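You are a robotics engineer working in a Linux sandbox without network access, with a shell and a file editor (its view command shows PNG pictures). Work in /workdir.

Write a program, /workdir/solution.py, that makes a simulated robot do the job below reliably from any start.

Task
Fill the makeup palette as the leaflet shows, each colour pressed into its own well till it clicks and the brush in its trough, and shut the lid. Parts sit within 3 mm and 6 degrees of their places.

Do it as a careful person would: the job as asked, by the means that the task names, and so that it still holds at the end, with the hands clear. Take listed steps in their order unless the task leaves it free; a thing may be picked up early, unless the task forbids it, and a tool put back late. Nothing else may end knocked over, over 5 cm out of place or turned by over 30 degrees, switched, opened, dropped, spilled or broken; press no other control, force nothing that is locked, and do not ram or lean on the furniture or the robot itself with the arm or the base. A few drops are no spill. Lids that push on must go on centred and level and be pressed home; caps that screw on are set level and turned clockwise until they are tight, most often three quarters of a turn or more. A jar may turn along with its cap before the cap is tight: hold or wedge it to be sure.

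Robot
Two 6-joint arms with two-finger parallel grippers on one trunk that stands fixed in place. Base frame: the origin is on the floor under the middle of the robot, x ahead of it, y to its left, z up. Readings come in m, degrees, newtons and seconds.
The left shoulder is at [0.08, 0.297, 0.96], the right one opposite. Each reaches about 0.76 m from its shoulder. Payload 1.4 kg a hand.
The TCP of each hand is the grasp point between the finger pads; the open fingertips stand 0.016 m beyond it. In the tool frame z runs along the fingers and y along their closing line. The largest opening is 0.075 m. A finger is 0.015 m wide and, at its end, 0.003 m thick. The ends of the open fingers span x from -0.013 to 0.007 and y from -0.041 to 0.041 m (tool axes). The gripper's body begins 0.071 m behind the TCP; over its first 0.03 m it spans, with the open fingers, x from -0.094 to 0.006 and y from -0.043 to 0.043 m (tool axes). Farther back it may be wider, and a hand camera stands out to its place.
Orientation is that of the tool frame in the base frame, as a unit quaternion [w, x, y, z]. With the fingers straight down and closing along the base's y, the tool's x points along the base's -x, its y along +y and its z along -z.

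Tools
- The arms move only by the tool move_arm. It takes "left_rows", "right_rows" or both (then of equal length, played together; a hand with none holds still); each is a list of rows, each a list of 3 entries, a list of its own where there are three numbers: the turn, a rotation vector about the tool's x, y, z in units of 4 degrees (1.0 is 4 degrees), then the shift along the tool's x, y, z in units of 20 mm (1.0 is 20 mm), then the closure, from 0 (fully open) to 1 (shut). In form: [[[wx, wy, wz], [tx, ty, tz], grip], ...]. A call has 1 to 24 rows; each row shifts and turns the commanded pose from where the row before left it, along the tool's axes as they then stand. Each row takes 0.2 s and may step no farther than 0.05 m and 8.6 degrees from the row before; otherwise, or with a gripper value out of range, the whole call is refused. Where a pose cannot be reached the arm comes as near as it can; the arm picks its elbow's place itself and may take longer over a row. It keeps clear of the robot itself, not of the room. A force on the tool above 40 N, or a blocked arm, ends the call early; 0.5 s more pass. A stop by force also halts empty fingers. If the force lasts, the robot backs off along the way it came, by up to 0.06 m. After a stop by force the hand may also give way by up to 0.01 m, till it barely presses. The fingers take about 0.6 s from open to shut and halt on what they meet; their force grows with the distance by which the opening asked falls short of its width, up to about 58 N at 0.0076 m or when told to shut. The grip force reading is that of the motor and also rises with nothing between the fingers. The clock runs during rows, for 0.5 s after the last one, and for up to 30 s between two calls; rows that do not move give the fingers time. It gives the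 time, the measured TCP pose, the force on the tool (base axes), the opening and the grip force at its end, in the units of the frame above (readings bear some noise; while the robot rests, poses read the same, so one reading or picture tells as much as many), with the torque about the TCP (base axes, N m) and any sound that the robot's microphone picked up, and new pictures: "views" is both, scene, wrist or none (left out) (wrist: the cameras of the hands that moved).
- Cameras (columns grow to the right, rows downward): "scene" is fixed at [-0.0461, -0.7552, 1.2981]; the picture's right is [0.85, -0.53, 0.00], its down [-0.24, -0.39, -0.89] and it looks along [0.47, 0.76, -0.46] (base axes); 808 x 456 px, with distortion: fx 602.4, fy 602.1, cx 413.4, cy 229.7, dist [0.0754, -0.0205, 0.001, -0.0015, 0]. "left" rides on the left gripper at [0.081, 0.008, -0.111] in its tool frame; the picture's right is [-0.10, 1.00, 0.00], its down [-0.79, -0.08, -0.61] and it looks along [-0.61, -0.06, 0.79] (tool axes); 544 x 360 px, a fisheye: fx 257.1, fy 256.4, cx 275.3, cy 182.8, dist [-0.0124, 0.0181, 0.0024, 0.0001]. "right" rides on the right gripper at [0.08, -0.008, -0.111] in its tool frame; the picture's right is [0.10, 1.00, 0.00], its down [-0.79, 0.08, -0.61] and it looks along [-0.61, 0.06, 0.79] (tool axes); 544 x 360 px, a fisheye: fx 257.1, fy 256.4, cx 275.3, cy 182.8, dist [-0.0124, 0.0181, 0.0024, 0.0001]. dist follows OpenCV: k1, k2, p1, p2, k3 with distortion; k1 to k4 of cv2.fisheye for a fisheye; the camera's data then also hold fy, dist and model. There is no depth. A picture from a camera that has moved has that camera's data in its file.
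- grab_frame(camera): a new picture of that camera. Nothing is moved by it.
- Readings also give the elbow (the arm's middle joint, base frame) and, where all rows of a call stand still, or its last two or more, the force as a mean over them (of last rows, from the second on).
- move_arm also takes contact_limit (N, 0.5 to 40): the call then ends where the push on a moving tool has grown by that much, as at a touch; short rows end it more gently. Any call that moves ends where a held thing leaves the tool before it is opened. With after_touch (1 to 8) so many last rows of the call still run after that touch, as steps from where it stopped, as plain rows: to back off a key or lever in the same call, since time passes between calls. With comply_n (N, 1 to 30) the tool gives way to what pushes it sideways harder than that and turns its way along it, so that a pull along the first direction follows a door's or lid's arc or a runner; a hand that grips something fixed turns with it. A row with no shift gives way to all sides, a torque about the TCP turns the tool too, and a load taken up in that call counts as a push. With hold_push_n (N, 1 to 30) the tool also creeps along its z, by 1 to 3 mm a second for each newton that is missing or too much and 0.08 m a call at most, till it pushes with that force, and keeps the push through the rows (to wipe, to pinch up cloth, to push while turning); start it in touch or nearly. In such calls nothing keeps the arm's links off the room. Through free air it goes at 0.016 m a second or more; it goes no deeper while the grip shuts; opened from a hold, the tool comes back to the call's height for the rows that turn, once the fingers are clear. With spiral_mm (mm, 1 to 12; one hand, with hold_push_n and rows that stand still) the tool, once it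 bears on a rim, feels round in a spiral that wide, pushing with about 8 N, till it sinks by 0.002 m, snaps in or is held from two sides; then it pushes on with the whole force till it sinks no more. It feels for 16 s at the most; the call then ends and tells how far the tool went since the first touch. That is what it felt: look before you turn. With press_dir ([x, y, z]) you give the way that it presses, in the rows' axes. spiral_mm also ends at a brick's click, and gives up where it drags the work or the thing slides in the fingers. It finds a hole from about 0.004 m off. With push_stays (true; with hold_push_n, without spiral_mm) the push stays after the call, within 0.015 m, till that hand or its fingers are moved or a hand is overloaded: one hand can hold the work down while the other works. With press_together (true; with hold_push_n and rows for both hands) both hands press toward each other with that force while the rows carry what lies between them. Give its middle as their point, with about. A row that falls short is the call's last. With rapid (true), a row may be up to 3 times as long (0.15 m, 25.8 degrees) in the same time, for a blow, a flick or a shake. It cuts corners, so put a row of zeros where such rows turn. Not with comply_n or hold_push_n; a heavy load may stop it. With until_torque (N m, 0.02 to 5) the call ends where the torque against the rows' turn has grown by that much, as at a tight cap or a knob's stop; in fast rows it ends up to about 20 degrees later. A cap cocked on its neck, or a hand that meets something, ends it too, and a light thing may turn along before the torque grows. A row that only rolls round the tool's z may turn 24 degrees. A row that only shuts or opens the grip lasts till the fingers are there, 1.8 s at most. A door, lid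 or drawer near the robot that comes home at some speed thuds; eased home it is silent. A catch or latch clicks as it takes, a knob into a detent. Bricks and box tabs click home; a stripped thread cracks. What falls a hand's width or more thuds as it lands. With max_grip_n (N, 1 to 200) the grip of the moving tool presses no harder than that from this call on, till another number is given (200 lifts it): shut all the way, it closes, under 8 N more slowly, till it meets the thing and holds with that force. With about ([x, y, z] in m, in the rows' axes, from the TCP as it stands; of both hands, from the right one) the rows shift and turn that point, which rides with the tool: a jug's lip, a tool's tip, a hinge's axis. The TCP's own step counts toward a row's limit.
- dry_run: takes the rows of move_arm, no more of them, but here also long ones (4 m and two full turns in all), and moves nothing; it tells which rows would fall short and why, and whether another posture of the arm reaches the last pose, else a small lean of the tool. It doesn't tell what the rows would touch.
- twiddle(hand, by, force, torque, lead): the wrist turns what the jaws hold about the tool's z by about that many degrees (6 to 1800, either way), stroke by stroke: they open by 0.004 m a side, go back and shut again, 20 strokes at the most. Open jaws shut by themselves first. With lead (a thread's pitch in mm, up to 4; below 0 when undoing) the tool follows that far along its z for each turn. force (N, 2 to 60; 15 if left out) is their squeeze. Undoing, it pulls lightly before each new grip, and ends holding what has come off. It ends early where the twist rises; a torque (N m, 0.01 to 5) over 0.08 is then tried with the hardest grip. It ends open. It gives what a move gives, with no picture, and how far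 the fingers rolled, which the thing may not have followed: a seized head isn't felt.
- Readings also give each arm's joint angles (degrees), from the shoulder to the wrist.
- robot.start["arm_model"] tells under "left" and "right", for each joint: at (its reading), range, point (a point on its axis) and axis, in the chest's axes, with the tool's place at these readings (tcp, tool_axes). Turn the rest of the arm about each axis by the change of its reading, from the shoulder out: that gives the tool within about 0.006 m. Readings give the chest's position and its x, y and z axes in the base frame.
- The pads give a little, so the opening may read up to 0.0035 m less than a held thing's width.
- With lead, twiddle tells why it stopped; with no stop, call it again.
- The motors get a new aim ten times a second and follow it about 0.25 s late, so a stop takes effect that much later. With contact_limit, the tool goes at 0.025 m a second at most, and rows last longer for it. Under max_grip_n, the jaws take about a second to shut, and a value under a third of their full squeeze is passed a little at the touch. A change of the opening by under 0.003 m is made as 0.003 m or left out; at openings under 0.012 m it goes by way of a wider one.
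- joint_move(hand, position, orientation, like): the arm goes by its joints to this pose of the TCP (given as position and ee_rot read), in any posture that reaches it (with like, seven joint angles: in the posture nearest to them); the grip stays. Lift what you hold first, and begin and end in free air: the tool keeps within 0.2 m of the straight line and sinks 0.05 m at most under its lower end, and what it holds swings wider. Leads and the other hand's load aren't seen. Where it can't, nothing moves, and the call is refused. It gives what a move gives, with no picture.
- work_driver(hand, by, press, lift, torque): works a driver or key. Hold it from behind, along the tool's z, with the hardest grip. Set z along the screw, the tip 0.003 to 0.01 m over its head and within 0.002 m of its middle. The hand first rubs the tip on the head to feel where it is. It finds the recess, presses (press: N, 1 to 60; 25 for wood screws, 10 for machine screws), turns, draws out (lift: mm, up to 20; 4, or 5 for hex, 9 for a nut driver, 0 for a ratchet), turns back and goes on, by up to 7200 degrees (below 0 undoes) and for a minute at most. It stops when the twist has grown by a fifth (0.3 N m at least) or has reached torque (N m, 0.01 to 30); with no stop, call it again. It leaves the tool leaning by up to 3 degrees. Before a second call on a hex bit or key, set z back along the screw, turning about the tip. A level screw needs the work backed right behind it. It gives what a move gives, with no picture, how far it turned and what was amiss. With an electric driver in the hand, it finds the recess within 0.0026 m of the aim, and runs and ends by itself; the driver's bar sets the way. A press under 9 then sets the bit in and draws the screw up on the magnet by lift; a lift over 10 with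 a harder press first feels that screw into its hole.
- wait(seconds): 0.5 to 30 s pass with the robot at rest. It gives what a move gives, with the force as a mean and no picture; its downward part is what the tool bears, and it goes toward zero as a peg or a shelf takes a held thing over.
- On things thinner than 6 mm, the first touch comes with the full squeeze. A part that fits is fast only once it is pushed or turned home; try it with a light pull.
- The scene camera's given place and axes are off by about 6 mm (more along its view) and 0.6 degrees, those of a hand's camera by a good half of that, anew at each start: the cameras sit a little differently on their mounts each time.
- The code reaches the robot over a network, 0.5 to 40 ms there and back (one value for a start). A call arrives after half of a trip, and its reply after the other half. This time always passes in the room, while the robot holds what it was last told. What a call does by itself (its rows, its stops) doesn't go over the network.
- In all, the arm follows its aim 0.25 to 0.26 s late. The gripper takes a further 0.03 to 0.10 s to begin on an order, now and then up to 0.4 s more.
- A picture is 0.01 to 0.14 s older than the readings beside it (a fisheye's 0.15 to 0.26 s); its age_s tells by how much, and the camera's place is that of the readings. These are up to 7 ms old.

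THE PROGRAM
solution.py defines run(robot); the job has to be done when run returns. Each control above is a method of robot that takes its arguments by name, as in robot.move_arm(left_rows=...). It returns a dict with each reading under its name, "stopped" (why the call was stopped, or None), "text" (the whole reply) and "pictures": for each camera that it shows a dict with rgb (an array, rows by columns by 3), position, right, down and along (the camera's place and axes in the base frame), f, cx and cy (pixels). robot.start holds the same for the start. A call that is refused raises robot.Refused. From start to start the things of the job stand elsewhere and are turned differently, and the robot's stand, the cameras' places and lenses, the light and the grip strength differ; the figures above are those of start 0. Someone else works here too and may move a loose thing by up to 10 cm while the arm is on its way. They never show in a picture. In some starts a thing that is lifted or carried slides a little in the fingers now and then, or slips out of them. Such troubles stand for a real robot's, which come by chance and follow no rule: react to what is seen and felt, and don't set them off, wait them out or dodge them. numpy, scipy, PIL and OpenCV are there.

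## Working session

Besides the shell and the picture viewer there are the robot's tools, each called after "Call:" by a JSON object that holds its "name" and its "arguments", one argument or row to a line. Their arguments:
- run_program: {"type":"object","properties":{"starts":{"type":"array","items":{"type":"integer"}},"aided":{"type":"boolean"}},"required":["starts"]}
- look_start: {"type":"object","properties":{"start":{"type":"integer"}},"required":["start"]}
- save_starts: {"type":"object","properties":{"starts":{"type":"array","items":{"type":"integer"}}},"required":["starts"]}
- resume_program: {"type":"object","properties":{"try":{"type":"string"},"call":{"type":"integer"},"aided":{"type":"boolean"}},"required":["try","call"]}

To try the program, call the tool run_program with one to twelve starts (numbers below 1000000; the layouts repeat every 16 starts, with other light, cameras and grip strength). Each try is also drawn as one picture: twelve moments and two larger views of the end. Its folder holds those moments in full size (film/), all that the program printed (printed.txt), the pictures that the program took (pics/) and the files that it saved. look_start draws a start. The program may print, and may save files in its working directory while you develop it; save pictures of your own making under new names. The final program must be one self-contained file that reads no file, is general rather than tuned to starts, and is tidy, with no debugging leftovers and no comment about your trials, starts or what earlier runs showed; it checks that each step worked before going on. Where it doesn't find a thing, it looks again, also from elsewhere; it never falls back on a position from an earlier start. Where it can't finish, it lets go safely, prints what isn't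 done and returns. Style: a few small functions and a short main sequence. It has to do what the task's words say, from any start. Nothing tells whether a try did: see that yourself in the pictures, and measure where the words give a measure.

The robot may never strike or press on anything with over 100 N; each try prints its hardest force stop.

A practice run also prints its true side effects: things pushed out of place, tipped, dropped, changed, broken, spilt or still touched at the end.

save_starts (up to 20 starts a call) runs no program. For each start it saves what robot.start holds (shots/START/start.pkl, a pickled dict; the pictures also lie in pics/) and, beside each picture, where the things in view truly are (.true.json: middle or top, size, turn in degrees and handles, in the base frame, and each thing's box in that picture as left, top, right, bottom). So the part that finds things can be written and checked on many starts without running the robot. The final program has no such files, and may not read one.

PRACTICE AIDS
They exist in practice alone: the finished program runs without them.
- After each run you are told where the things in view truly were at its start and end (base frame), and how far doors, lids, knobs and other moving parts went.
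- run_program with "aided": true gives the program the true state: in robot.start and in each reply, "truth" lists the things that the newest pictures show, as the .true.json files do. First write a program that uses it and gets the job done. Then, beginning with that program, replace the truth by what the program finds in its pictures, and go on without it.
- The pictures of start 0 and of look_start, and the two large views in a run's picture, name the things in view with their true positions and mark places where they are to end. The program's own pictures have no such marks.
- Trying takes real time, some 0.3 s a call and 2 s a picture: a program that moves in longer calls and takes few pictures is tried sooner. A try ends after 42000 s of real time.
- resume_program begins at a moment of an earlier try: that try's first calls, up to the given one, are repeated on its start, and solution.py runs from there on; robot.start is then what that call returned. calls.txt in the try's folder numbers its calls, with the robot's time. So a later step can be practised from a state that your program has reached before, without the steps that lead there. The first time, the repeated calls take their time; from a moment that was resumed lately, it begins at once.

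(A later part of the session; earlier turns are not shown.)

```bash
cd /workdir; cat src/h_see.py; sed -n 1,162p src/b_pictures.py
```

```text
# ---------------------------------------------------------------- finding the palette

class Map:
    """A view redrawn as the level plane at height z: rows run along x, columns along y."""

    def __init__(self, view, z, step, mask, low=(0.12, -0.56), high=(0.86, 0.56)):
        x, y = np.meshgrid(np.arange(low[0], high[0], step), np.arange(low[1], high[1], step), indexing="ij")
        self.points, self.step = np.stack([x, y, np.full_like(x, z)], -1), step
        uv = view.project(self.points)
        self.valid = within(mask, uv) & (unit(self.points - view.eye)[..., 2] < -0.25)
        self.rgb = sample(view.rgb, uv)

    def local(self, radius, yaw):
        """Coordinates, in a frame turned by yaw, of the cells of a kernel."""
        n = int(radius / self.step) + 1
        x, y = np.mgrid[-n:n + 1, -n:n + 1] * self.step
        return x * np.cos(yaw) + y * np.sin(yaw), y * np.cos(yaw) - x * np.sin(yaw)


def correlate(image, kernel):
    return cv2.filter2D(image.astype(np.float32), -1, kernel.astype(np.float32), borderType=cv2.BORDER_CONSTANT)


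def see_fingers(view, calibration):
    fit = Fit(view, view.grey, view.lens, lambda eye, reach: finger_edges(view.opening), view.tool,
              [0.004] * 3 + [0.006] * 3, (12, 8, 5, 3, 2))
    if fit.quality > 0.6:
        calibration.see_fingers(fit)
    view.place(calibration)


PALETTE_FITS = {"close": ([0.003] * 3 + [0.008, 0.008, 0.015], (5, 3, 2)),
                "level": ([0.015, 0.015, 0.003, 0.008, 0.008, 0.06], (16, 12, 8, 5, 3, 3, 2)),
                "wide": ([0.02] * 3 + [0.06] * 3, (16, 12, 8, 5, 3, 3, 2))}


def fit_palette(view, start, empty, mask, kind):
    fit = Fit(view, view.grey, mask, lambda eye, reach: palette_edges(eye, empty, reach <= 5), start, *PALETTE_FITS[kind])
    fit.good = fit.quality > 0.62 and fit.matched.sum() > 60
    return fit


def palette_mask(view, scene, arm):
    """The pixels in which the palette can show."""
    boxes = lid_bars(scene.palette, scene.lid)[:3] + ROBOT_BASE[:1]
    if arm.load:
        hx, hy = np.add(HALF[arm.load.shape], 0.003)
        boxes.append(box(view.tool @ arm.held, (-hx, -hy, -0.002), (hx, hy, HEIGHT + 0.002)))
    return view.clear_of(boxes)


def check_palette(view, scene, arm):
    """Whether the view shows the palette about where it is thought to be; it refines the calibration if so."""
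    mask = palette_mask(view, scene, arm)
    fit = max((fit_palette(view, scene.palette, scene.empty, mask, kind) for kind in ("close", "level")),
              key=lambda fit: fit.quality)
    for spread in (0, 0.006)[:2 * fit.good]:
        scene.calibration.palette_moved(scene.palette, spread)
        if scene.calibration.see_palette(fit):
            view.place(scene.calibration)
            return True
    return False


def need_palette(view, scene, arm):
    scene.palette_lost = not check_palette(view, scene, arm)
    if scene.palette_lost:
        raise Trouble("the palette has moved")


def search_palette(view, empty):
    """The best fit of the palette to the darkest patch of its size."""
    top = Map(view, TABLE + PALETTE_TOP, 0.004, view.open)
    grey = top.rgb.mean(2)
    dark = np.clip((0.5 - grey / np.percentile(view.grey[view.open], 75)) * 8, -1, 1) * top.valid
    found = []
    for yaw in rad(np.arange(0, 180, 6)):
        x, y = top.local(0.17, yaw)
        outside = np.maximum(np.abs(x) - PALETTE_HALF[0], np.abs(y) - PALETTE_HALF[1])
        score = correlate(dark, (outside < 0) - 1.5 * ((outside >= 0) & (outside < 0.02)))
        found.append((score.max(), *top.points.reshape(-1, 3)[score.argmax(), :2], yaw))
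    _, x, y, yaw = max(found)
    fits = [fit_palette(view, lying(x, y, yaw + flip), empty, view.open, kind)
            for flip in (0, np.pi) for kind in ("level", "wide")]
    return max(fits, key=lambda fit: fit.matched.sum())


def locate_palette(views, calibration, empty):
    """Find the palette anywhere, and let each view of it refine the calibration."""
    fits = sorted((search_palette(view, empty) for view in views), key=lambda fit: -fit.matched.sum() * fit.quality)
    if not fits[0].good:
        return False
    calibration.palette_moved(fits[0].pose, 0.1)
    for fit in fits:
        if not (fit.good and calibration.see_palette(fit)):
            fit.view.place(calibration)
            fit = fit_palette(fit.view, calibration.palette(), empty, fit.view.open, "wide")
            if fit.good:
                calibration.see_palette(fit)
    for view in views:
        view.place(calibration)
    return True



# ---------------------------------------------------------------- pictures

def camera_pose(pic):
    axes = np.array([pic["right"], pic["down"], pic["along"]], float).T
    return frame(Rotation.from_matrix(axes).as_matrix(), pic["position"])


def finger_corners(opening):
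    """Corners of each of the two fingers in the tool frame."""
    slices = ((0.016, (-0.002, 0.007), 0.003), (-0.01, (-0.022, 0.007), 0.011), (-0.061, (-0.092, 0.007), 0.025))
    one = np.array([[x, opening / 2 + y, z] for z, xs, thick in slices for x in xs for y in (0, thick)])
    return one, one * [1, -1, 1]


def bent(pic, angle):
    """Distance from the middle of a fisheye's picture, in focal lengths, of a ray at this angle."""
    return angle * np.polyval(np.r_[pic["dist"][::-1], 1], angle ** 2)


def pixel_rays(pic):
    v, u = np.indices(pic["rgb"].shape[:2])
    flat = np.stack([(u - pic["cx"]) / pic["f"], (v - pic["cy"]) / pic["fy"]], -1)
    angles = np.linspace(0, 1.5, 50)
    angle = np.interp(np.linalg.norm(flat, axis=-1, keepdims=True), bent(pic, angles), angles)
    return np.concatenate([unit(flat) * np.sin(angle), np.cos(angle)], -1).astype(np.float32)


def blocked(eye, rays, boxes, reach=np.inf):
    """Which rays from the eye meet one of the boxes within reach times their length."""
    hit = np.zeros(rays.shape[:-1], bool)
    for T, half in boxes:
        start, way = (eye - T[:3, 3]) @ T[:3, :3], 1 / (rays @ T[:3, :3] + 1e-12)
        enter, leave = (-start * way - half * np.abs(way)).max(-1), (-start * way + half * np.abs(way)).min(-1)
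        hit |= (enter < leave) & (leave > 0) & (enter < reach)
    return hit


class View:
    """A hand camera's picture, with the poses of camera and tool in the base frame."""

    def __init__(self, pic, side, joints, lag, opening, calibration):
        self.pic, self.side, self.joints, self.lag, self.opening = pic, side, joints, lag, opening
        self.rgb = cv2.GaussianBlur(pic["rgb"].astype(np.float32), (0, 0), 0.7)
        self.grey = self.rgb.max(2)
        self.rays = pixel_rays(pic)
        self.lens = self.rays[..., 2] > np.cos(1.02)
        self.place(calibration)

    def place(self, calibration):
        self.tool = calibration.tool(self.side, self.joints, self.lag)
        self.camera = self.tool @ calibration.mount(self.side)
        self.to_camera, self.eye = inv(self.camera), self.camera[:3, 3]
        body = list(itertools.product((0.008, -0.09), (-0.046, 0.046), (-0.06, -0.13)))
        parts = [apply(self.tool, P) for P in (*finger_corners(self.opening), body)]
        self.open = self.lens & ~self.cover(parts, 4)

    def project(self, P):
        C = apply(self.to_camera, P)
        r = np.hypot(C[..., 0], C[..., 1]) + 1e-12
        scale = bent(self.pic, np.arctan2(r, C[..., 2])) / r
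        return C[..., :2] * scale[..., None] * [self.pic["f"], self.pic["fy"]] + [self.pic["cx"], self.pic["cy"]]

    def clear_of(self, boxes):
        """Mask of the pixels that show neither the hand nor any of the boxes."""
        return self.open & ~blocked(self.eye, self.rays @ self.camera[:3, :3].T, boxes)

    def cover(self, bodies, margin=0):
        """Mask of the pixels that convex bodies, given by their corners, take up."""
        mask = np.zeros(self.grey.shape, np.uint8)
        for P in bodies:
            hull = cv2.convexHull(np.clip(self.project(P), -2000, 2000).astype(np.float32))
            cv2.fillConvexPoly(mask, np.round(hull).astype(np.int32), 1)
        return cv2.dilate(mask, cv2.getStructuringElement(cv2.MORPH_ELLIPSE, (2 * margin + 1,) * 2)) > 0


def sample(image, uv):
    flat = uv.reshape(-1, 2).astype(np.float32)
    grid = np.pad(flat, ((0, -len(flat) % 512), (0, 0))).reshape(-1, 512, 2)
    values = cv2.remap(image, grid, None, cv2.INTER_LINEAR, borderMode=cv2.BORDER_REPLICATE)
    return values.reshape((-1,) + image.shape[2:])[:len(flat)].reshape(uv.shape[:-1] + image.shape[2:])


def within(mask, uv):
    u, v = np.round(uv[..., 0]).astype(int), np.round(uv[..., 1]).astype(int)
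    h, w = mask.shape
    return (u > 1) & (u < w - 2) & (v > 1) & (v < h - 2) & mask[v.clip(0, h - 1), u.clip(0, w - 1)]


def edge(a, b, outward, count):
    """Rows of (point, direction, outward normal) along a straight edge."""
    a, b = np.array(a, float), np.array(b, float)
    P = a + ((np.arange(count) + 0.5) / count)[:, None] * (b - a)
    return np.hstack([P, np.tile(unit(b - a), (count, 1)), np.tile(outward, (count, 1))])


def rectangle(hx, hy, z, nx, ny, trim=0.0015):
    return np.vstack([edge((s * hx, trim - hy, z), (s * hx, hy - trim, z), (s, 0, 0), ny) for s in (1, -1)] +
                     [edge((trim - hx, s * hy, z), (hx - trim, s * hy, z), (0, s, 0), nx) for s in (1, -1)])


def circle(radius, z, count):
    a = (np.arange(count) + 0.5) * 2 * np.pi / count
    c, s, o = np.cos(a), np.sin(a), np.zeros(count)
    return np.c_[radius * c, radius * s, o + z, -s, c, o, c, s, o]


def facing(edges, eye):
    return ((eye - edges[:, :3]) * edges[:, 6:9]).sum(1) > 0


def edges_in_picture(view, T, edges):
    """Pixels, outward normals and tangents of a model's edges at the pose T."""
    uv, along, out = (view.project(apply(T, edges[:, :3] + 1e-4 * d)) for d in (0, edges[:, 3:6], edges[:, 6:9]))
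    tangent = unit(along - uv)
    normal = tangent[..., ::-1] * [1, -1]
    return uv, normal * np.sign(((out - uv) * normal).sum(-1, keepdims=True)), tangent


def nearest_steps(image, uv, normal, tangent, reach):
    """Offset and contrast of the clearest step near each pixel: to lighter in a grey image, any in a colour one."""
    s = np.arange(-reach - 1, reach + 1.01, 0.5)
    line = uv[:, None] + s[None, :, None] * normal[:, None]
    profile = sum(sample(image, line + k * tangent[:, None]) for k in (-1.2, 0, 1.2)) / 3
    step = (profile[:, 2:] - profile[:, :-2]) / (profile.mean(1, keepdims=True) + 12)
    step = np.sqrt((step ** 2).mean(2)) if image.ndim == 3 else step
    peak = (step[:, 1:-1] >= step[:, :-2]) & (step[:, 1:-1] > step[:, 2:])
    score = np.where(peak, step[:, 1:-1], 0) * np.exp(-0.5 * (s[2:-2] / reach) ** 2)
    i = score.argmax(1) + 1
    a, b, c = (step[np.arange(len(i)), i + k] for k in (-1, 0, 1))
    offset = s[i + 1] + 0.25 * np.clip((a - c) / np.minimum(a - 2 * b + c, -1e-6), -1, 1)
    return offset, np.where(score.max(1) > 0, b, 0)


class Fit:
    """Pose of an edge model in a view. model(eye, reach) gives its edges; spread is the doubt about the start."""

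    def __init__(self, view, image, mask, model, start, spread, reaches):
        prior = np.diag((0.5 / np.asarray(spread)) ** 2)
        self.view, self.pose = view, start
        for reach in reaches:
            edges = model(apply(inv(self.pose), view.eye), reach)
            uv, normal, tangent = edges_in_picture(view, self.pose, edges)
            seen = within(mask, uv)
            offset, contrast = nearest_steps(image, uv, normal, tangent, reach)
            found, trust = uv + offset[:, None] * normal, seen * np.clip(contrast / 0.04, 0, 1) ** 2
            for k in range(3):
                poses = self.pose @ SMALL_MOVES
                pixels = view.project(apply(poses, edges[:, :3]))
                miss = ((found - pixels[0]) * normal).sum(1)
                J = ((pixels[1:] - pixels[0]) * normal).sum(2) / 1e-5
                weighted = J * trust / (1 + (miss * (1.5 + k) / reach) ** 2)
                self.information = weighted @ J.T
                pull = weighted @ miss - prior @ between(start, self.pose)
                self.pose = nudge(self.pose, np.linalg.solve(self.information + prior, pull))
        self.edges, self.seen, self.in_camera = edges, seen, view.to_camera @ self.pose
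        self.matched = seen & (trust > 0.25) & (np.abs(miss) < 1)
        self.quality = self.matched.sum() / max(seen.sum(), 1)
        self.merit = np.sqrt(contrast[self.matched].clip(0, 0.15)).sum() / max(seen.sum(), 1)


SMALL_MOVES = np.array([np.eye(4)] + [nudge(np.eye(4), 1e-5 * d) for d in np.eye(6)])
```

```bash
cd /workdir; cat src/a_geometry.py src/f_room.py
```

```text
"""Fill a makeup palette as its leaflet shows, then shut the lid."""
import itertools

import cv2
import numpy as np
from scipy.optimize import linear_sum_assignment
from scipy.sparse.csgraph import dijkstra
from scipy.spatial.transform import Rotation

rad = np.radians

# ---------------------------------------------------------------- frames

def turn(v):
    return Rotation.from_rotvec(v).as_matrix()


def rotvec(R):
    return Rotation.from_matrix(R).as_rotvec()


def frame(R=np.eye(3), p=(0, 0, 0)):
    """4x4 pose; stacks of rotations or positions give a stack of poses."""
    R, p = np.asarray(R, float), np.asarray(p, float)
    T = np.zeros(np.broadcast_shapes(R.shape[:-2], p.shape[:-1]) + (4, 4))
    T[..., :3, :3], T[..., :3, 3], T[..., 3, 3] = R, p, 1
    return T


def shift(x=0.0, y=0.0, z=0.0):
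    return frame(p=(x, y, z))


def spin(axis, angle):
    """Pose(s) turned about the x, y or z axis (0, 1, 2)."""
    angle = np.asarray(angle, float)
    T = np.tile(np.eye(4), angle.shape + (1, 1))
    i, j = (axis + 1) % 3, (axis + 2) % 3
    T[..., i, i] = T[..., j, j] = np.cos(angle)
    T[..., j, i], T[..., i, j] = np.sin(angle), -np.sin(angle)
    return T


def inv(T):
    R = np.swapaxes(T[..., :3, :3], -1, -2)
    return frame(R, -(R @ T[..., :3, 3:])[..., 0])


def apply(T, P):
    P = np.asarray(P, float)
    if T.ndim == 2:
        return P @ T[:3, :3].T + T[:3, 3]
    return P @ np.swapaxes(T[..., :3, :3], -1, -2) + T[..., None, :3, 3]


def nudge(T, d):
    return T @ frame(turn(d[3:]), d[:3])


def between(A, B):
    """Shift and turn from pose A to pose B, in A's axes."""
    D = inv(A) @ B
    return np.r_[D[:3, 3], rotvec(D[:3, :3])]


def blend(A, B, f):
    d = between(A, B)
    return nudge(A, f * d)


def unit(v):
    return v / (np.linalg.norm(v, axis=-1, keepdims=True) + 1e-12)


def wrap(angle, period=2 * np.pi):
    return (angle + period / 2) % period - period / 2


def heading(T):
    return np.arctan2(T[..., 1, 0], T[..., 0, 0])


def gap(A, B):
    """Distance between two poses as seen from above."""
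    return np.linalg.norm(A[..., :2, 3] - B[..., :2, 3], axis=-1)


TABLE = 0.74
DOWN = np.diag([-1.0, 1, -1, 1])


def lying(x, y, yaw, z=TABLE):
    return shift(x, y, z) @ spin(2, yaw)


def levelled(T, z=TABLE):
    return lying(T[0, 3], T[1, 3], heading(T), z)


def pointing(yaw, tilt):
    """Tool axes with the fingers down, leaning by tilt toward the heading yaw."""
    return spin(2, yaw) @ spin(1, -np.asarray(tilt)) @ DOWN


# ---------------------------------------------------------------- the arms' kinematics

SIDES = ("left", "right")
SHOULDER = {"left": np.array([0.06, 0.3, 0.96]), "right": np.array([0.06, -0.3, 0.96])}
JOINT_AXES = (2, 1, 1, 1, 0, 2)
JOINT_STEPS = np.array([[0, 0, 0], [0.02, 0, 0], [0, 0, 0.264], [0.245, 0, 0.06], [0, 0, -0.074], [0, 0, 0]])
WRIST_TO_TOOL = shift(-0.044, 0, -0.1663) @ DOWN
JOINT_LOW, JOINT_HIGH = rad([-100, -80, -63, -172, -78, -112]), rad([100, 112, 80, -4, 78, 112])


def links(side, q):
    """Frames of the six joints and of the tool."""
    T, out = frame(p=SHOULDER[side]), []
    for j, (axis, step) in enumerate(zip(JOINT_AXES, JOINT_STEPS)):
        T = T @ frame(p=step) @ spin(axis, q[..., j])
        out.append(T)
    return out + [T @ WRIST_TO_TOOL]


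def sweeps(joints, point):
    """Velocity of a point of the hand for each joint's turn."""
    return np.stack([np.cross(T[..., :3, axis], point - T[..., :3, 3]) for T, axis in zip(joints, JOINT_AXES)], -2)


def forward(side, q):
    return links(side, q)[-1]


def inverse(side, T):
    """Joint angles for the tool pose(s); out of reach, the elbow comes out straight."""
    W = T @ inv(WRIST_TO_TOOL)
    w = W[..., :3, 3] - SHOULDER[side]
    swing = np.arctan2(w[..., 1], w[..., 0])
    R = spin(2, -swing) @ W
    pitch = np.arctan2(R[..., 0, 2], R[..., 2, 2])
    r = np.hypot(w[..., 0], w[..., 1]) + 0.074 * np.sin(pitch) - 0.02
    h = w[..., 2] + 0.074 * np.cos(pitch)
    upper, fore = 0.264, np.hypot(0.245, 0.06)
    bend = np.arccos(np.clip((r * r + h * h - upper ** 2 - fore ** 2) / (2 * upper * fore), -1, 1))
    lift = np.arctan2(r, h) - np.arctan2(fore * np.sin(bend), upper + fore * np.cos(bend))
    elbow = bend - np.arctan2(0.245, 0.06)
    return np.stack([swing, lift, elbow, pitch - lift - elbow, -np.arcsin(np.clip(R[..., 1, 2], -1, 1)),
                     np.arctan2(R[..., 1, 0], R[..., 1, 1])], -1)


def joint_room(q):
    """Angle left to the nearest end of a joint's range; below 0 the pose is out of reach."""
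    return np.minimum(q - JOINT_LOW, JOINT_HIGH - q).min(-1)


def read_pose(reply, side):
    w, x, y, z = reply[side + "_ee_rot"]
    return frame(Rotation.from_quat([x, y, z, w]).as_matrix(), reply[side + "_position"])


# ---------------------------------------------------------------- keeping clear of the room

def beads(a, b, count):
    """Spheres (x, y, z, radius) strung from a to b."""
    return np.linspace(a, b, count)


FINGER = np.vstack([beads((0.003, 0.0015, 0.013, 0.004), (0.003 + x / 5, 0.004, 0.0, 0.0065), 3) for x in (0, -0.06)] +
                   [beads((x / 3, 0.006, -0.012, 0.009), (x, 0.012, -0.058, 0.016), 4) for x in (-0.004, -0.042, -0.08)])
HAND = np.vstack([beads((x, -0.026, -0.088, 0.024), (x, 0.026, -0.088, 0.024), 3) for x in (-0.076, -0.044, -0.012)] +
                 [beads((-0.044, 0, -0.12, 0.04), (-0.044, 0, -0.165, 0.04), 3), [(-0.08, 0, -0.166, 0.036)],
                  beads((0.01, 0, -0.125, 0.016), (0.06, 0, -0.125, 0.016), 3), [(0.083, 0, -0.114, 0.02)]])
WRIST = beads((0, 0, 0, 0.042), (0, 0, -0.074, 0.042), 3)
FOREARM = beads((0, 0, 0.03, 0.055), (0.22, 0, 0.06, 0.04), 6)
UPPER_ARM = beads((0, 0, 0.08, 0.05), (0, 0, 0.264, 0.055), 4)


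def arm_spheres(side, q, opening):
    """Centres and radii of spheres that cover an arm."""
    frames, finger = links(side, q), FINGER + [0, opening / 2, 0, 0]
    parts = ((6, np.vstack([finger, finger * [1, -1, 1, 1], HAND])), (3, WRIST), (2, FOREARM), (1, UPPER_ARM))
    return np.concatenate([apply(frames[k], S[:, :3]) for k, S in parts], -2), np.concatenate([S[:, 3] for _, S in parts])


def box(T, low, high):
    """Pose of the middle and half size of a box given by two corners in the frame T."""
    low, high = np.array(low, float), np.array(high, float)
    return T @ frame(p=(low + high) / 2), (high - low) / 2


def clearance(centres, radii, boxes):
    """Least distance between the spheres of each posture and the boxes, up to 0.05 m."""
    least = np.full(len(centres), 0.05)
    low, high = centres.min(0, initial=9) - radii[:, None], centres.max(0, initial=-9) + radii[:, None]
    for T, half in boxes:
        reach = np.abs(T[:3, :3]) @ half + 0.05
        near = ((low < T[:3, 3] + reach) & (high > T[:3, 3] - reach)).all(1)
        if near.any():
            outside = np.maximum(np.abs((centres[:, near] - T[:3, 3]) @ T[:3, :3]) - half, 0)
            least = np.minimum(least, (np.sqrt(np.einsum("...i,...i", outside, outside)) - radii[near]).min(1))
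    return least


def lid_frame(palette, angle):
    """Frame on the hinge with y out along the lid and z away from its outer face."""
    return palette @ shift(0, *HINGE) @ spin(0, -angle) @ spin(2, np.pi)


def lid_box(palette, angle):
    return box(lid_frame(palette, angle), (-0.122, 0, -0.002), (0.122, LID_LENGTH + 0.006, LID_THICKNESS))


def lid_bars(palette, angle):
    """The frame around the lid's clear pane."""
    T = lid_frame(palette, angle)
    return [box(T, (x - 0.008, 0, -0.001), (x + 0.008, LID_LENGTH, 0.016)) for x in (-0.115, 0.115)] + \
        [box(T, (-0.12, y - 0.009, -0.001), (0.12, y + 0.009, 0.016)) for y in (LID_LENGTH - 0.008, 0.007)]


def palette_box(palette):
    return box(palette, (*np.negative(PALETTE_HALF), 0), (*PALETTE_HALF, WELL_FLOOR + HEIGHT))


def thing_box(shape, pose):
    hx, hy = HALF[shape]
    return box(pose, (-hx, -hy, 0), (hx, hy, HEIGHT))


def thing_spheres(shape):
    return beads((-0.048, 0, 0.0065, 0.009), (0.048, 0, 0.0065, 0.009), 7) if shape == "brush" else \
        np.array([[x, y, 0.0065, 0.009] for x in (-0.008, 0.008) for y in (-0.008, 0.008)])


ROBOT_BASE = [box(np.eye(4), (-0.3, -0.42, TABLE), (0.161, 0.42, 0.857))] + \
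             [box(shift(0.06, y), (-0.05, -0.05, 0), (0.05, 0.05, 0.93)) for y in (0.3, -0.3)]
TABLE_TOP = box(np.eye(4), (0, -1, 0), (2, 1, TABLE))
PARKED = {side: shift(0.24, SHOULDER[side][1], 1.0) @ DOWN for side in SIDES}


class Thing:
    """A pan or the brush. It is seated once it lies in its well and fast once it has been pressed home.

    While it may be lying on the palette, fallen holds the place where it fell."""

    def __init__(self, shape, pose, colour):
        self.shape, self.pose, self.colour = shape, pose, colour
        self.seated, self.fast, self.lost, self.fallen = False, False, False, None
        self.failed = np.zeros((len(SIDES), len(GRIPS[shape]), len(TILTS)))

    def move_to(self, pose):
        """Of the poses that look the same as this one, take the one that is turned least."""
        change = heading(pose) - heading(self.pose)
        period = {"square": np.pi / 2, "round": 1e-6, "brush": 2 * np.pi}[self.shape]
        self.pose, self.lost, self.fallen = pose @ spin(2, wrap(change, period) - change), False, None

    def fall(self, pose):
        self.pose, self.seated, self.lost, self.fallen = levelled(pose), False, True, levelled(pose)[:3, 3]


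class Scene:
    """What stands where. things[k] is the one that belongs in well k."""

    def __init__(self, calibration, arms):
        self.calibration, self.arms, self.rng = calibration, arms, np.random.default_rng(0)
        self.things, self.leaflet, self.table_hue, self.lid, self.palette_lost = [], None, {}, LID_OPEN, True
        self.ground = np.array([[0.3, -0.3], [0.3, 0.26], [0.5, 0]], np.float32)

    @property
    def empty(self):
        return [k for k in range(len(WELLS)) if not (self.things and self.things[k].seated)]

    @property
    def open_wells(self):
        return [k for k in range(len(WELLS)) if not (self.things and self.things[k].fast)]

    @property
    def palette(self):
        return self.calibration.palette()

    def loose(self, but=None):
        away = [but] + [arm.load for arm in self.arms.values()]
        return [thing for thing in self.things if not thing.seated and thing not in away]

    def loose_boxes(self, but):
        return [thing_box(thing.shape, thing.pose) for thing in self.loose(but)]

    def seated_boxes(self):
        return [thing_box(thing.shape, self.palette @ seat(k)) for k, thing in enumerate(self.things) if thing.seated]

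    def map_ground(self):
        """Only the area among the things is taken to be table."""
        points = [apply(thing.pose, corners(thing.shape)) for thing in self.things]
        points += [apply(self.palette, box_corners(*PALETTE_HALF, 0, 0)), apply(self.leaflet, LEAFLET_FOOT)]
        self.ground = cv2.convexHull(np.vstack(points)[:, :2].astype(np.float32))[:, 0]

    def inland(self, points):
        return min(cv2.pointPolygonTest(self.ground, (float(x), float(y)), True) for x, y, _ in points)

    def furniture(self, side):
        """The robot, the leaflet, and whatever may stand beside the table."""
        other = PARKED[SIDES[side == "left"]][1, 3]
        right, left = min(self.ground[:, 1].min() - 0.15, -0.5), max(self.ground[:, 1].max() + 0.09, 0.38)
        boxes = [box(shift(y=other), (0, -0.07, 0.97), (0.34, 0.07, 1.4)),
                 box(shift(y=left), (0, 0, 0), (1, 1, 2)), box(shift(y=right), (0, -1, 0), (1, 0, 2))]
        return boxes + ROBOT_BASE + ([] if self.leaflet is None else [leaflet_box(self.leaflet)])

    def at_palette(self, side, palette):
        """What a hand that works in the palette has to keep clear of, and what only its fingers may meet."""
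        return self.furniture(side) + [lid_box(palette, self.lid)] * int(self.lid > 0.3), [palette_box(palette)]

    def obstacles(self, side, palette, but=None):
        return self.furniture(side) + [lid_box(palette, self.lid), palette_box(palette)] + \
            self.loose_boxes(but)


def leaflet_box(leaflet):
    return box(leaflet, (-LEAFLET_HALF[0] - 0.005, -LEAFLET_HALF[1], -0.03), (*np.add(LEAFLET_HALF, 0.005), 0.005))
```

```bash
cd /workdir; cat src/g_plan.py
```

```text
# ---------------------------------------------------------------- choosing grips
# A cost is near 0 for an easy pose, near 1 for an awkward one and infinite for one that can't be had.

TILTS = rad([-25, -20, -15, -5, 5, 12, 19, 26, 33, 39, 44, 48, 51])
TURNS = {shape: spin(2, np.arange(n) * 2 * np.pi / n) for shape, n in (("square", 4), ("round", 16), ("brush", 2))}
GRIPS = {**TURNS, "square": spin(2, rad([way + askew for askew in (0, 22.5, 45, 67.5) for way in (0, 90, 180, 270)]))}
SPAN, ASKEW_SPAN = {"square": 0.048, "round": 0.048, "brush": 0.034}, 0.007
WAYS = [(1, 1), (1, -1), (-1, 1), (-1, -1)]
GRIP_HEIGHT, HOVER = 0.007, 0.05
PAD = np.array([0.0015, 0, 0.012])


def hold(tilt):
    """Tool pose for gripping a thing, in the thing's frame."""
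    T = pointing(0, tilt) @ frame(p=-PAD)
    return shift(z=GRIP_HEIGHT - apply(T, [(x, 0, TIP[2]) for x in (-0.001, 0.007)])[:, 2].min()) @ T


HOLDS = np.array([hold(tilt) for tilt in TILTS])
TILT_COST = ((TILTS - rad(14)) / rad(40)) ** 2
STEEP_COST = ((TILTS - TILTS.clip(rad(-5), rad(35))) / rad(14)) ** 2


def backed(T, distance=HOVER):
    """The pose drawn up and back along the fingers."""
    return frame(p=distance * unit(2 * UP - T[..., :3, 2])) @ T


def tipped(shape, way, back=1.0, lean=1.0):
    """A thing over its well, drawn back from one corner and leaning so that this corner dips in first."""
    corner, slope = np.r_[np.multiply(way, CORNER[shape]), 0], lean * rad(np.multiply(way, SLOPE[shape]))
    return frame(turn([-slope[1], slope[0], 0]), corner - back * BACK[shape] * np.r_[way, 0]) @ frame(p=-corner)


CORNER = {"square": (0.014, 0.014), "round": (0.0106, 0.0106), "brush": (0.055, 0.0065)}
SLOPE = {"square": (14, 14), "round": (14, 14), "brush": (3.5, 24)}
BACK = {"square": 0.006, "round": 0.006, "brush": 0.005}


def margins(scene, side, poses, opening, boxes, touched=()):
    """Angle left to the joints' ends and distance left to the boxes. Only the fingers may meet the table and touched."""
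    q = scene.calibration.joints(side, poses)
    room, distance = joint_room(q), np.full(q.shape[:-1], -1.0)
    able = room > rad(3)
    centres, radii = arm_spheres(side, inverse(side, poses[able]), opening)
    finger = np.arange(len(radii)) < 2 * len(FINGER)
    free = np.minimum(clearance(centres[:, finger], radii[finger], boxes) + 0.003,
                      clearance(centres[:, ~finger], radii[~finger], [TABLE_TOP, *boxes, *touched]))
    near = centres[:, :2 * len(FINGER) + len(HAND), 0].min(1) < 0.25
    as_read = clearance(*arm_spheres(side, q[able][near], opening), ROBOT_BASE)  # the robot's own guard goes by this
    free[near] = np.minimum(free[near], 0.7 * as_read + 0.0025)
    distance[able] = free
    return room, distance


def strain(*arguments):
    """Cost of tool poses; takes what margins takes."""
    room, free = margins(*arguments)
    cost = 1.5 * np.maximum(1 - room / rad(22), 0) ** 2 + np.maximum(1 - free / 0.025, 0) ** 2
    return np.where(free > 0.006, cost, np.inf)


def worst(scene, side, stages, *surroundings):
    """Cost of moves, each given by a few poses that it passes; stages holds one stack of poses for each."""
    stages = np.broadcast_arrays(*stages)
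    cost = np.zeros(stages[0].shape[:-2])
    for poses in stages:
        left = np.isfinite(cost)
        if left.any():
            cost[left] = np.maximum(cost[left], strain(scene, side, poses[left], *surroundings))
    return cost


def grip_costs(scene, thing, pose, palette, askew=False):
    """Cost of taking or leaving a thing at a pose, by side, turn and tilt; high where the hand's camera can't see it.

    A grip askew is only good for putting the thing by."""
    G, squarely = pose @ GRIPS[thing.shape][:, None] @ HOLDS, len(TURNS[thing.shape])
    cost = np.full((len(SIDES),) + G.shape[:2], np.inf)
    for i, side in enumerate(SIDES):
        boxes = scene.obstacles(side, palette, thing)
        cost[i, :squarely] = worst(scene, side, [G[:squarely], backed(G[:squarely])], SPAN[thing.shape], boxes)
        if askew:
            cost[i, squarely:] = 1 + worst(scene, side, [G[squarely:], backed(G[squarely:])],
                                           SPAN[thing.shape] + ASKEW_SPAN, boxes)
        eyes = (backed(G) @ scene.calibration.mount(side))[..., :3, 3]
        cost[i] += 2 * blocked(eyes, pose[:3, 3] - eyes, [ROBOT_BASE[0], *lid_bars(palette, scene.lid)], 1)
    return cost + TILT_COST


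def taking_costs(scene, thing, palette, askew=False):
    return grip_costs(scene, thing, thing.pose, palette, askew) + 0.15 * thing.failed


def taking_cost(scene, thing, palette):
    cost = taking_costs(scene, thing, palette).min()
    return cost if cost < 1.5 else taking_costs(scene, thing, palette, True).min()


def well_costs(scene, side, k, palette, holds=HOLDS):
    """Cost of setting a thing into well k, by turn, hold and leading corner."""
    shape, room = SHAPES[k], (0.04, *scene.at_palette(side, palette))
    W = well_frame(palette, k) @ TURNS[shape][:, None]
    level = worst(scene, side, [shift(z=-0.005) @ W @ holds, backed(W @ holds, HOVER - 0.012)], *room)
    cost, able = np.full(level.shape + (len(WAYS),), np.inf), np.isfinite(level)
    for i, way in enumerate(WAYS):
        push = W[..., :3, :3] @ unit(np.r_[way, 0.0])
        leaning = (shift(z=-0.003) @ W @ tipped(shape, way) @ holds)[able]
        outward = push @ unit(W[0, 0, :3, 3] - SHOULDER[side]) + np.zeros_like(level)
        cost[able, i] = np.maximum(level[able], strain(scene, side, leaning, *room)) + 0.3 * outward[able].clip(0)
        if shape == "brush":
            cost[(push @ palette[:3, 1] > 0)[:, 0], :, i] = np.inf
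    return cost


def setting_costs(scene, k, palette):
    return TILT_COST + STEEP_COST + [well_costs(scene, side, k, palette).min(-1) for side in SIDES]


def match(shape, taking, leaving):
    """Cost, side, turn at the start, turn at the end and tilt of the best carry. Only a pan may be left turned."""
    cost = taking[:, :, None] + leaving[:, None, :len(TURNS[shape])]
    if shape == "brush":
        cost[:, [0, 1], [1, 0]] = np.inf
    side, *rest = np.unravel_index(cost.argmin(), cost.shape)
    return cost.min(), SIDES[side], *rest


# ---------------------------------------------------------------- putting things by

def free_spots(scene, thing, palettes):
    """Poses on the table that leave the fingers room beside the other things and the palette at any of its poses."""
    boxes = scene.loose_boxes(thing) + [leaflet_box(scene.leaflet), *ROBOT_BASE]
    boxes += [box(P, (-0.12, -0.072, 0), (0.12, 0.13, 0.02)) for P in palettes]
    yaws = {"square": (-30, 0, 30), "round": (0,), "brush": range(0, 360, 30)}[thing.shape]
    spots = np.array([lying(x, y, rad(yaw)) for x in np.arange(0.24, 0.66, 0.025)
                      for y in np.arange(-0.45, 0.45, 0.025) for yaw in yaws])
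    S = thing_spheres(thing.shape)
    spots = spots[clearance(apply(spots, S[:, :3]), S[:, 3], boxes) > 0.03]
    return [T for T in spots if scene.inland(apply(T, S[:, :3])) > 0.005]


def plan_relay(scene, k, palettes, rng):
    """Cost, spot and carry for putting thing k by, so that it can go into its well at the palette's last pose."""
    thing, best = scene.things[k], (np.inf, None, None)
    taking, setting = taking_costs(scene, thing, palettes[0], True), setting_costs(scene, k, palettes[-1])
    spots = free_spots(scene, thing, palettes) if np.isfinite(taking.min()) else []
    for i in rng.permutation(len(spots))[:120]:
        there = grip_costs(scene, thing, spots[i], palettes[0])
        carry = match(thing.shape, taking, there)
        cost = carry[0] + 0.5 * gap(spots[i], thing.pose)
        if cost < best[0]:
            there = there if len(palettes) == 1 else grip_costs(scene, thing, spots[i], palettes[-1])
            cost += min(match(thing.shape, there, setting)[0], HOPELESS + min(there.min(), 2))
            best = min(best, (cost, spots[i], carry), key=lambda plan: plan[0])
    return best


HOPELESS = 6


def plan_rescue(scene, thing):
    """Side and tool pose for taking a thing off the palette; the fingers stay above any seated pan in their way."""
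    turned = thing.pose @ GRIPS[thing.shape]
    path = beads((0, -0.033, 0, 0.007), (0, 0.033, 0, 0.007), 8)
    crowded = clearance(apply(turned, path[:, :3]), path[:, 3], scene.seated_boxes()) < 0
    tips = np.where(crowded, WELL_FLOOR + HEIGHT, PALETTE_TOP) + 0.0015
    G = (frame(p=np.outer(tips - PALETTE_TOP - GRIP_HEIGHT, UP)) @ turned)[:, None] @ HOLDS
    cost = [worst(scene, side, [G, backed(G)], SPAN[thing.shape] + ASKEW_SPAN, *scene.at_palette(side, scene.palette))
            for side in SIDES] + TILT_COST + 0.5 * thing.failed + crowded[:, None]
    cost[:, len(TURNS[thing.shape]):] += 0.4
    if not np.isfinite(cost.min()):
        raise Trouble("a fallen thing is out of reach")
    side, way, tilt = np.unravel_index(cost.argmin(), cost.shape)
    thing.failed[side, way] += 1
    return SIDES[side], G[way, tilt]


# ---------------------------------------------------------------- shutting the lid

LID_ARC = rad([100, 80, 55, 30, 8])
LID_SPOT = np.array([0, 0.136, 0.013])


def stances(side, point):
    """Tool axes from which to work at a point, and their cost."""
    yaw, tilt = rad(list(itertools.product(range(-90, 91, 30), (-15, 0, 12, 22, 32, 40, 46)))).T
    toward = np.arctan2(*(point - SHOULDER[side])[1::-1])
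    return pointing(toward + yaw, tilt), ((tilt - rad(12)) / rad(40)) ** 2 + 0.1 * yaw ** 2


def tip_at(point, axes):
    return frame(p=point) @ axes @ frame(p=-TIP)


def plan_press(scene, side, point):
    """Cost and pose for pressing hard on a point with shut fingers; it counts how far the hand has to go."""
    axes, cost = stances(side, point)
    G = tip_at(point, axes)
    cost += worst(scene, side, [G, backed(G, 0.03)], 0, *scene.at_palette(side, scene.palette))
    for force in (15, 32):
        q = scene.calibration.joints(side, G)
        q += give(side, q, -force * UP)
        cost[(joint_room(q) < rad(1)) | (clearance(*arm_spheres(side, q, 0), ROBOT_BASE) < 0.01)] += 3
    cost += 0.3 * np.linalg.norm(G - scene.arms[side].pose, axis=(1, 2))
    return cost.min(), G[cost.argmin()]


def plan_closing(scene, palette):
    """Cost, side, first pose and point on the lid for hooking shut fingers over the lid and drawing it down."""
    best, lid = (np.inf,), lid_frame(palette, scene.lid)
    slim = box(lid, (-0.12, 0, 0), (0.12, LID_LENGTH, 0.012))
    spots = LID_SPOT + np.array([(x, 0, 0) for x in (-0.103, 0, 0.103)])[:, None, None]
    behind = np.array([(0, 0, z) for z in (0.018, 0.028, 0.04)])[:, None]
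    for side in SIDES:
        axes, cost = stances(side, palette[:3, 3])
        first = tip_at(apply(lid, spots + behind), axes)
        cost = 0.5 * cost + 3 * behind[..., 2] + 0.5 * worst(
            scene, side, [first, backed(first, 0.02), backed(first, 0.04)], 0, scene.furniture(side) + [slim])
        along = np.zeros(cost.shape)
        for angle in LID_ARC:
            left, lids = np.isfinite(cost + along), [lid_box(palette, max(angle - ahead, 0)) for ahead in (0, 0.25)]
            poses = tip_at(apply(lid_frame(palette, angle), spots + 0 * behind), axes)[left]
            along[left] = np.maximum(along[left], strain(scene, side, poses, 0, scene.furniture(side), lids))
        i = np.unravel_index((cost + along).argmin(), cost.shape)
        best = min(best, ((cost + along)[i], side, first[i], spots[i[0], 0, 0]), key=lambda plan: plan[0])
    return best


# ---------------------------------------------------------------- moving the palette

def handles(scene):
    """Frames, on the palette, of the ribs that can be pinched: between empty wells, and beside the trough."""
    empty = [np.array(WELLS[k]) for k in range(12) if not scene.things[k].seated]
    pairs = [(a, b) for a, b in itertools.permutations(empty, 2) if np.linalg.norm(a - b) < 0.05]
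    pairs += [pair for y in (-0.03, 0.02) for pair in itertools.permutations(np.array([[0.093, y], [0.139, y]]))]
    return np.array([lying(*(a + b) / 2, np.arctan2(*(b - a)[::-1]) + np.pi / 2, WELL_FLOOR - GRIP_HEIGHT)
                     for a, b in pairs])


def sweep(start, goal):
    return [blend(start, goal, f) for f in np.linspace(0, 1, 7)]


def in_the_way(scene, palettes):
    """Wells of the loose things that the palette would come near."""
    def room(thing, poses):
        S = thing_spheres(thing.shape)
        return clearance(apply(thing.pose, S[:, :3])[None], S[:, 3], [palette_box(P) for P in poses])[0]
    return [k for k, thing in enumerate(scene.things)
            if not thing.seated and room(thing, palettes[1:]) < min(0.02, room(thing, palettes[:1]) - 0.003)]


def outlook(scene, palette, cleared, limit):
    """Cost of all the steps left with the palette at this pose, the next one counting most; given up at limit."""
    todo = [k for k, thing in enumerate(scene.things) if not thing.seated]
    total, later = 0, 0.5 if len(todo) > LAST_STEPS else 1.5
    for k in todo:
        thing, weight = scene.things[k], 3 if k == todo[0] else later
        if total < limit and (k == todo[0] or k in (3, 4, 8, 11, 12)):
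            total += weight * min(setting_costs(scene, k, palette).min(), HOPELESS)
        if total < limit and k not in cleared:
            total += (3 if k == todo[0] else 0.5) * min(taking_cost(scene, thing, palette), HOPELESS)
    if total < limit:
        total += later * min(plan_closing(scene, palette)[0], HOPELESS)
    return total


LAST_STEPS = 5


def worth_dragging(scene, k):
    """Whether step k is hard with the palette where it is; near the end, while there are still ribs to take, any step."""
    thing, late = scene.things[k], len(WELLS) - k <= LAST_STEPS
    costs = [setting_costs(scene, j, scene.palette).min() for j in range(k, len(WELLS) if late else k + 1)]
    costs += [taking_cost(scene, thing, scene.palette) - 1]
    return max(costs + ([plan_closing(scene, scene.palette)[0]] if late else [])) > 1.1


def plan_drag(scene, rng):
    """Palette poses, side and hold of the drag that helps most, with the things to clear first; None if none helps."""
    start, ribs = scene.palette, handles(scene)[:, None] @ HOLDS[3:]
    rib_cost = TILT_COST[3:] + 4 * np.linalg.norm(ribs[..., :2, 3], axis=-1)
    first = [worst(scene, side, [start @ ribs, backed(start @ ribs)], RIB_SPAN, *scene.at_palette(side, start))
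             for side in SIDES]
    taking = [np.inf if thing.seated else taking_cost(scene, thing, start) for thing in scene.things]
    best, plan, centre = outlook(scene, start, (), np.inf) - 1, None, start
    for n in range(DRAG_TRIES):
        scale = 1 if n < 0.7 * DRAG_TRIES else 0.25
        dx, dy, yaw = rng.normal(0, scale, 3) * [0.08, 0.11, 0.7] * rng.uniform(0.4, 1)
        goal = shift(dx, dy) @ (start if scale == 1 else centre) @ spin(2, yaw)
        palettes = sweep(start, goal)
        if not stands_clear(scene, palettes):
            continue
        cleared = in_the_way(scene, palettes)
        cost = sum(0.7 + 0.5 * taking[k] for k in cleared) + 2 * gap(start, goal) + 0.3 * abs(between(start, goal)[5])
        if cost >= best:
            continue
        pulls = np.array(first)
        for i, side in enumerate(SIDES):
            for P in palettes[::-2][:3]:
                left = np.isfinite(pulls[i])
                along = strain(scene, side, P @ ribs[left], RIB_SPAN, *scene.at_palette(side, P))
                pulls[i][left] = np.maximum(pulls[i][left], along)
        pulls += rib_cost
        cost += 0.5 * pulls.min()
        cost += outlook(scene, goal, cleared, best - cost)
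        if cost < best:
            side, *rib = np.unravel_index(pulls.argmin(), pulls.shape)
            best, plan, centre = cost, (palettes, SIDES[side], ribs[tuple(rib)], cleared), goal
    return plan


DRAG_TRIES, RIB_SPAN = 500, 0.043


def stands_clear(scene, palettes):
    """Whether the palette ends on the table and, with its lid, comes no nearer to the leaflet than is safe."""
    rim = beads((-0.12, 0, 0, 0.01), (0.12, 0, 0, 0.01), 5)

    def room(P):
        rails = [P @ shift(y=-0.072)] + [lid_frame(P, scene.lid) @ shift(y=r) for r in (0, 0.08, LID_LENGTH)]
        return clearance(apply(np.array(rails), rim[:, :3]), rim[:, 3], [leaflet_box(scene.leaflet), *ROBOT_BASE]).min()
    return scene.inland(apply(palettes[-1], box_corners(*PALETTE_HALF, 0, 0))) > -0.02 and \
        min(room(P) for P in palettes[1:]) >= min(0.03, room(palettes[0]))
```

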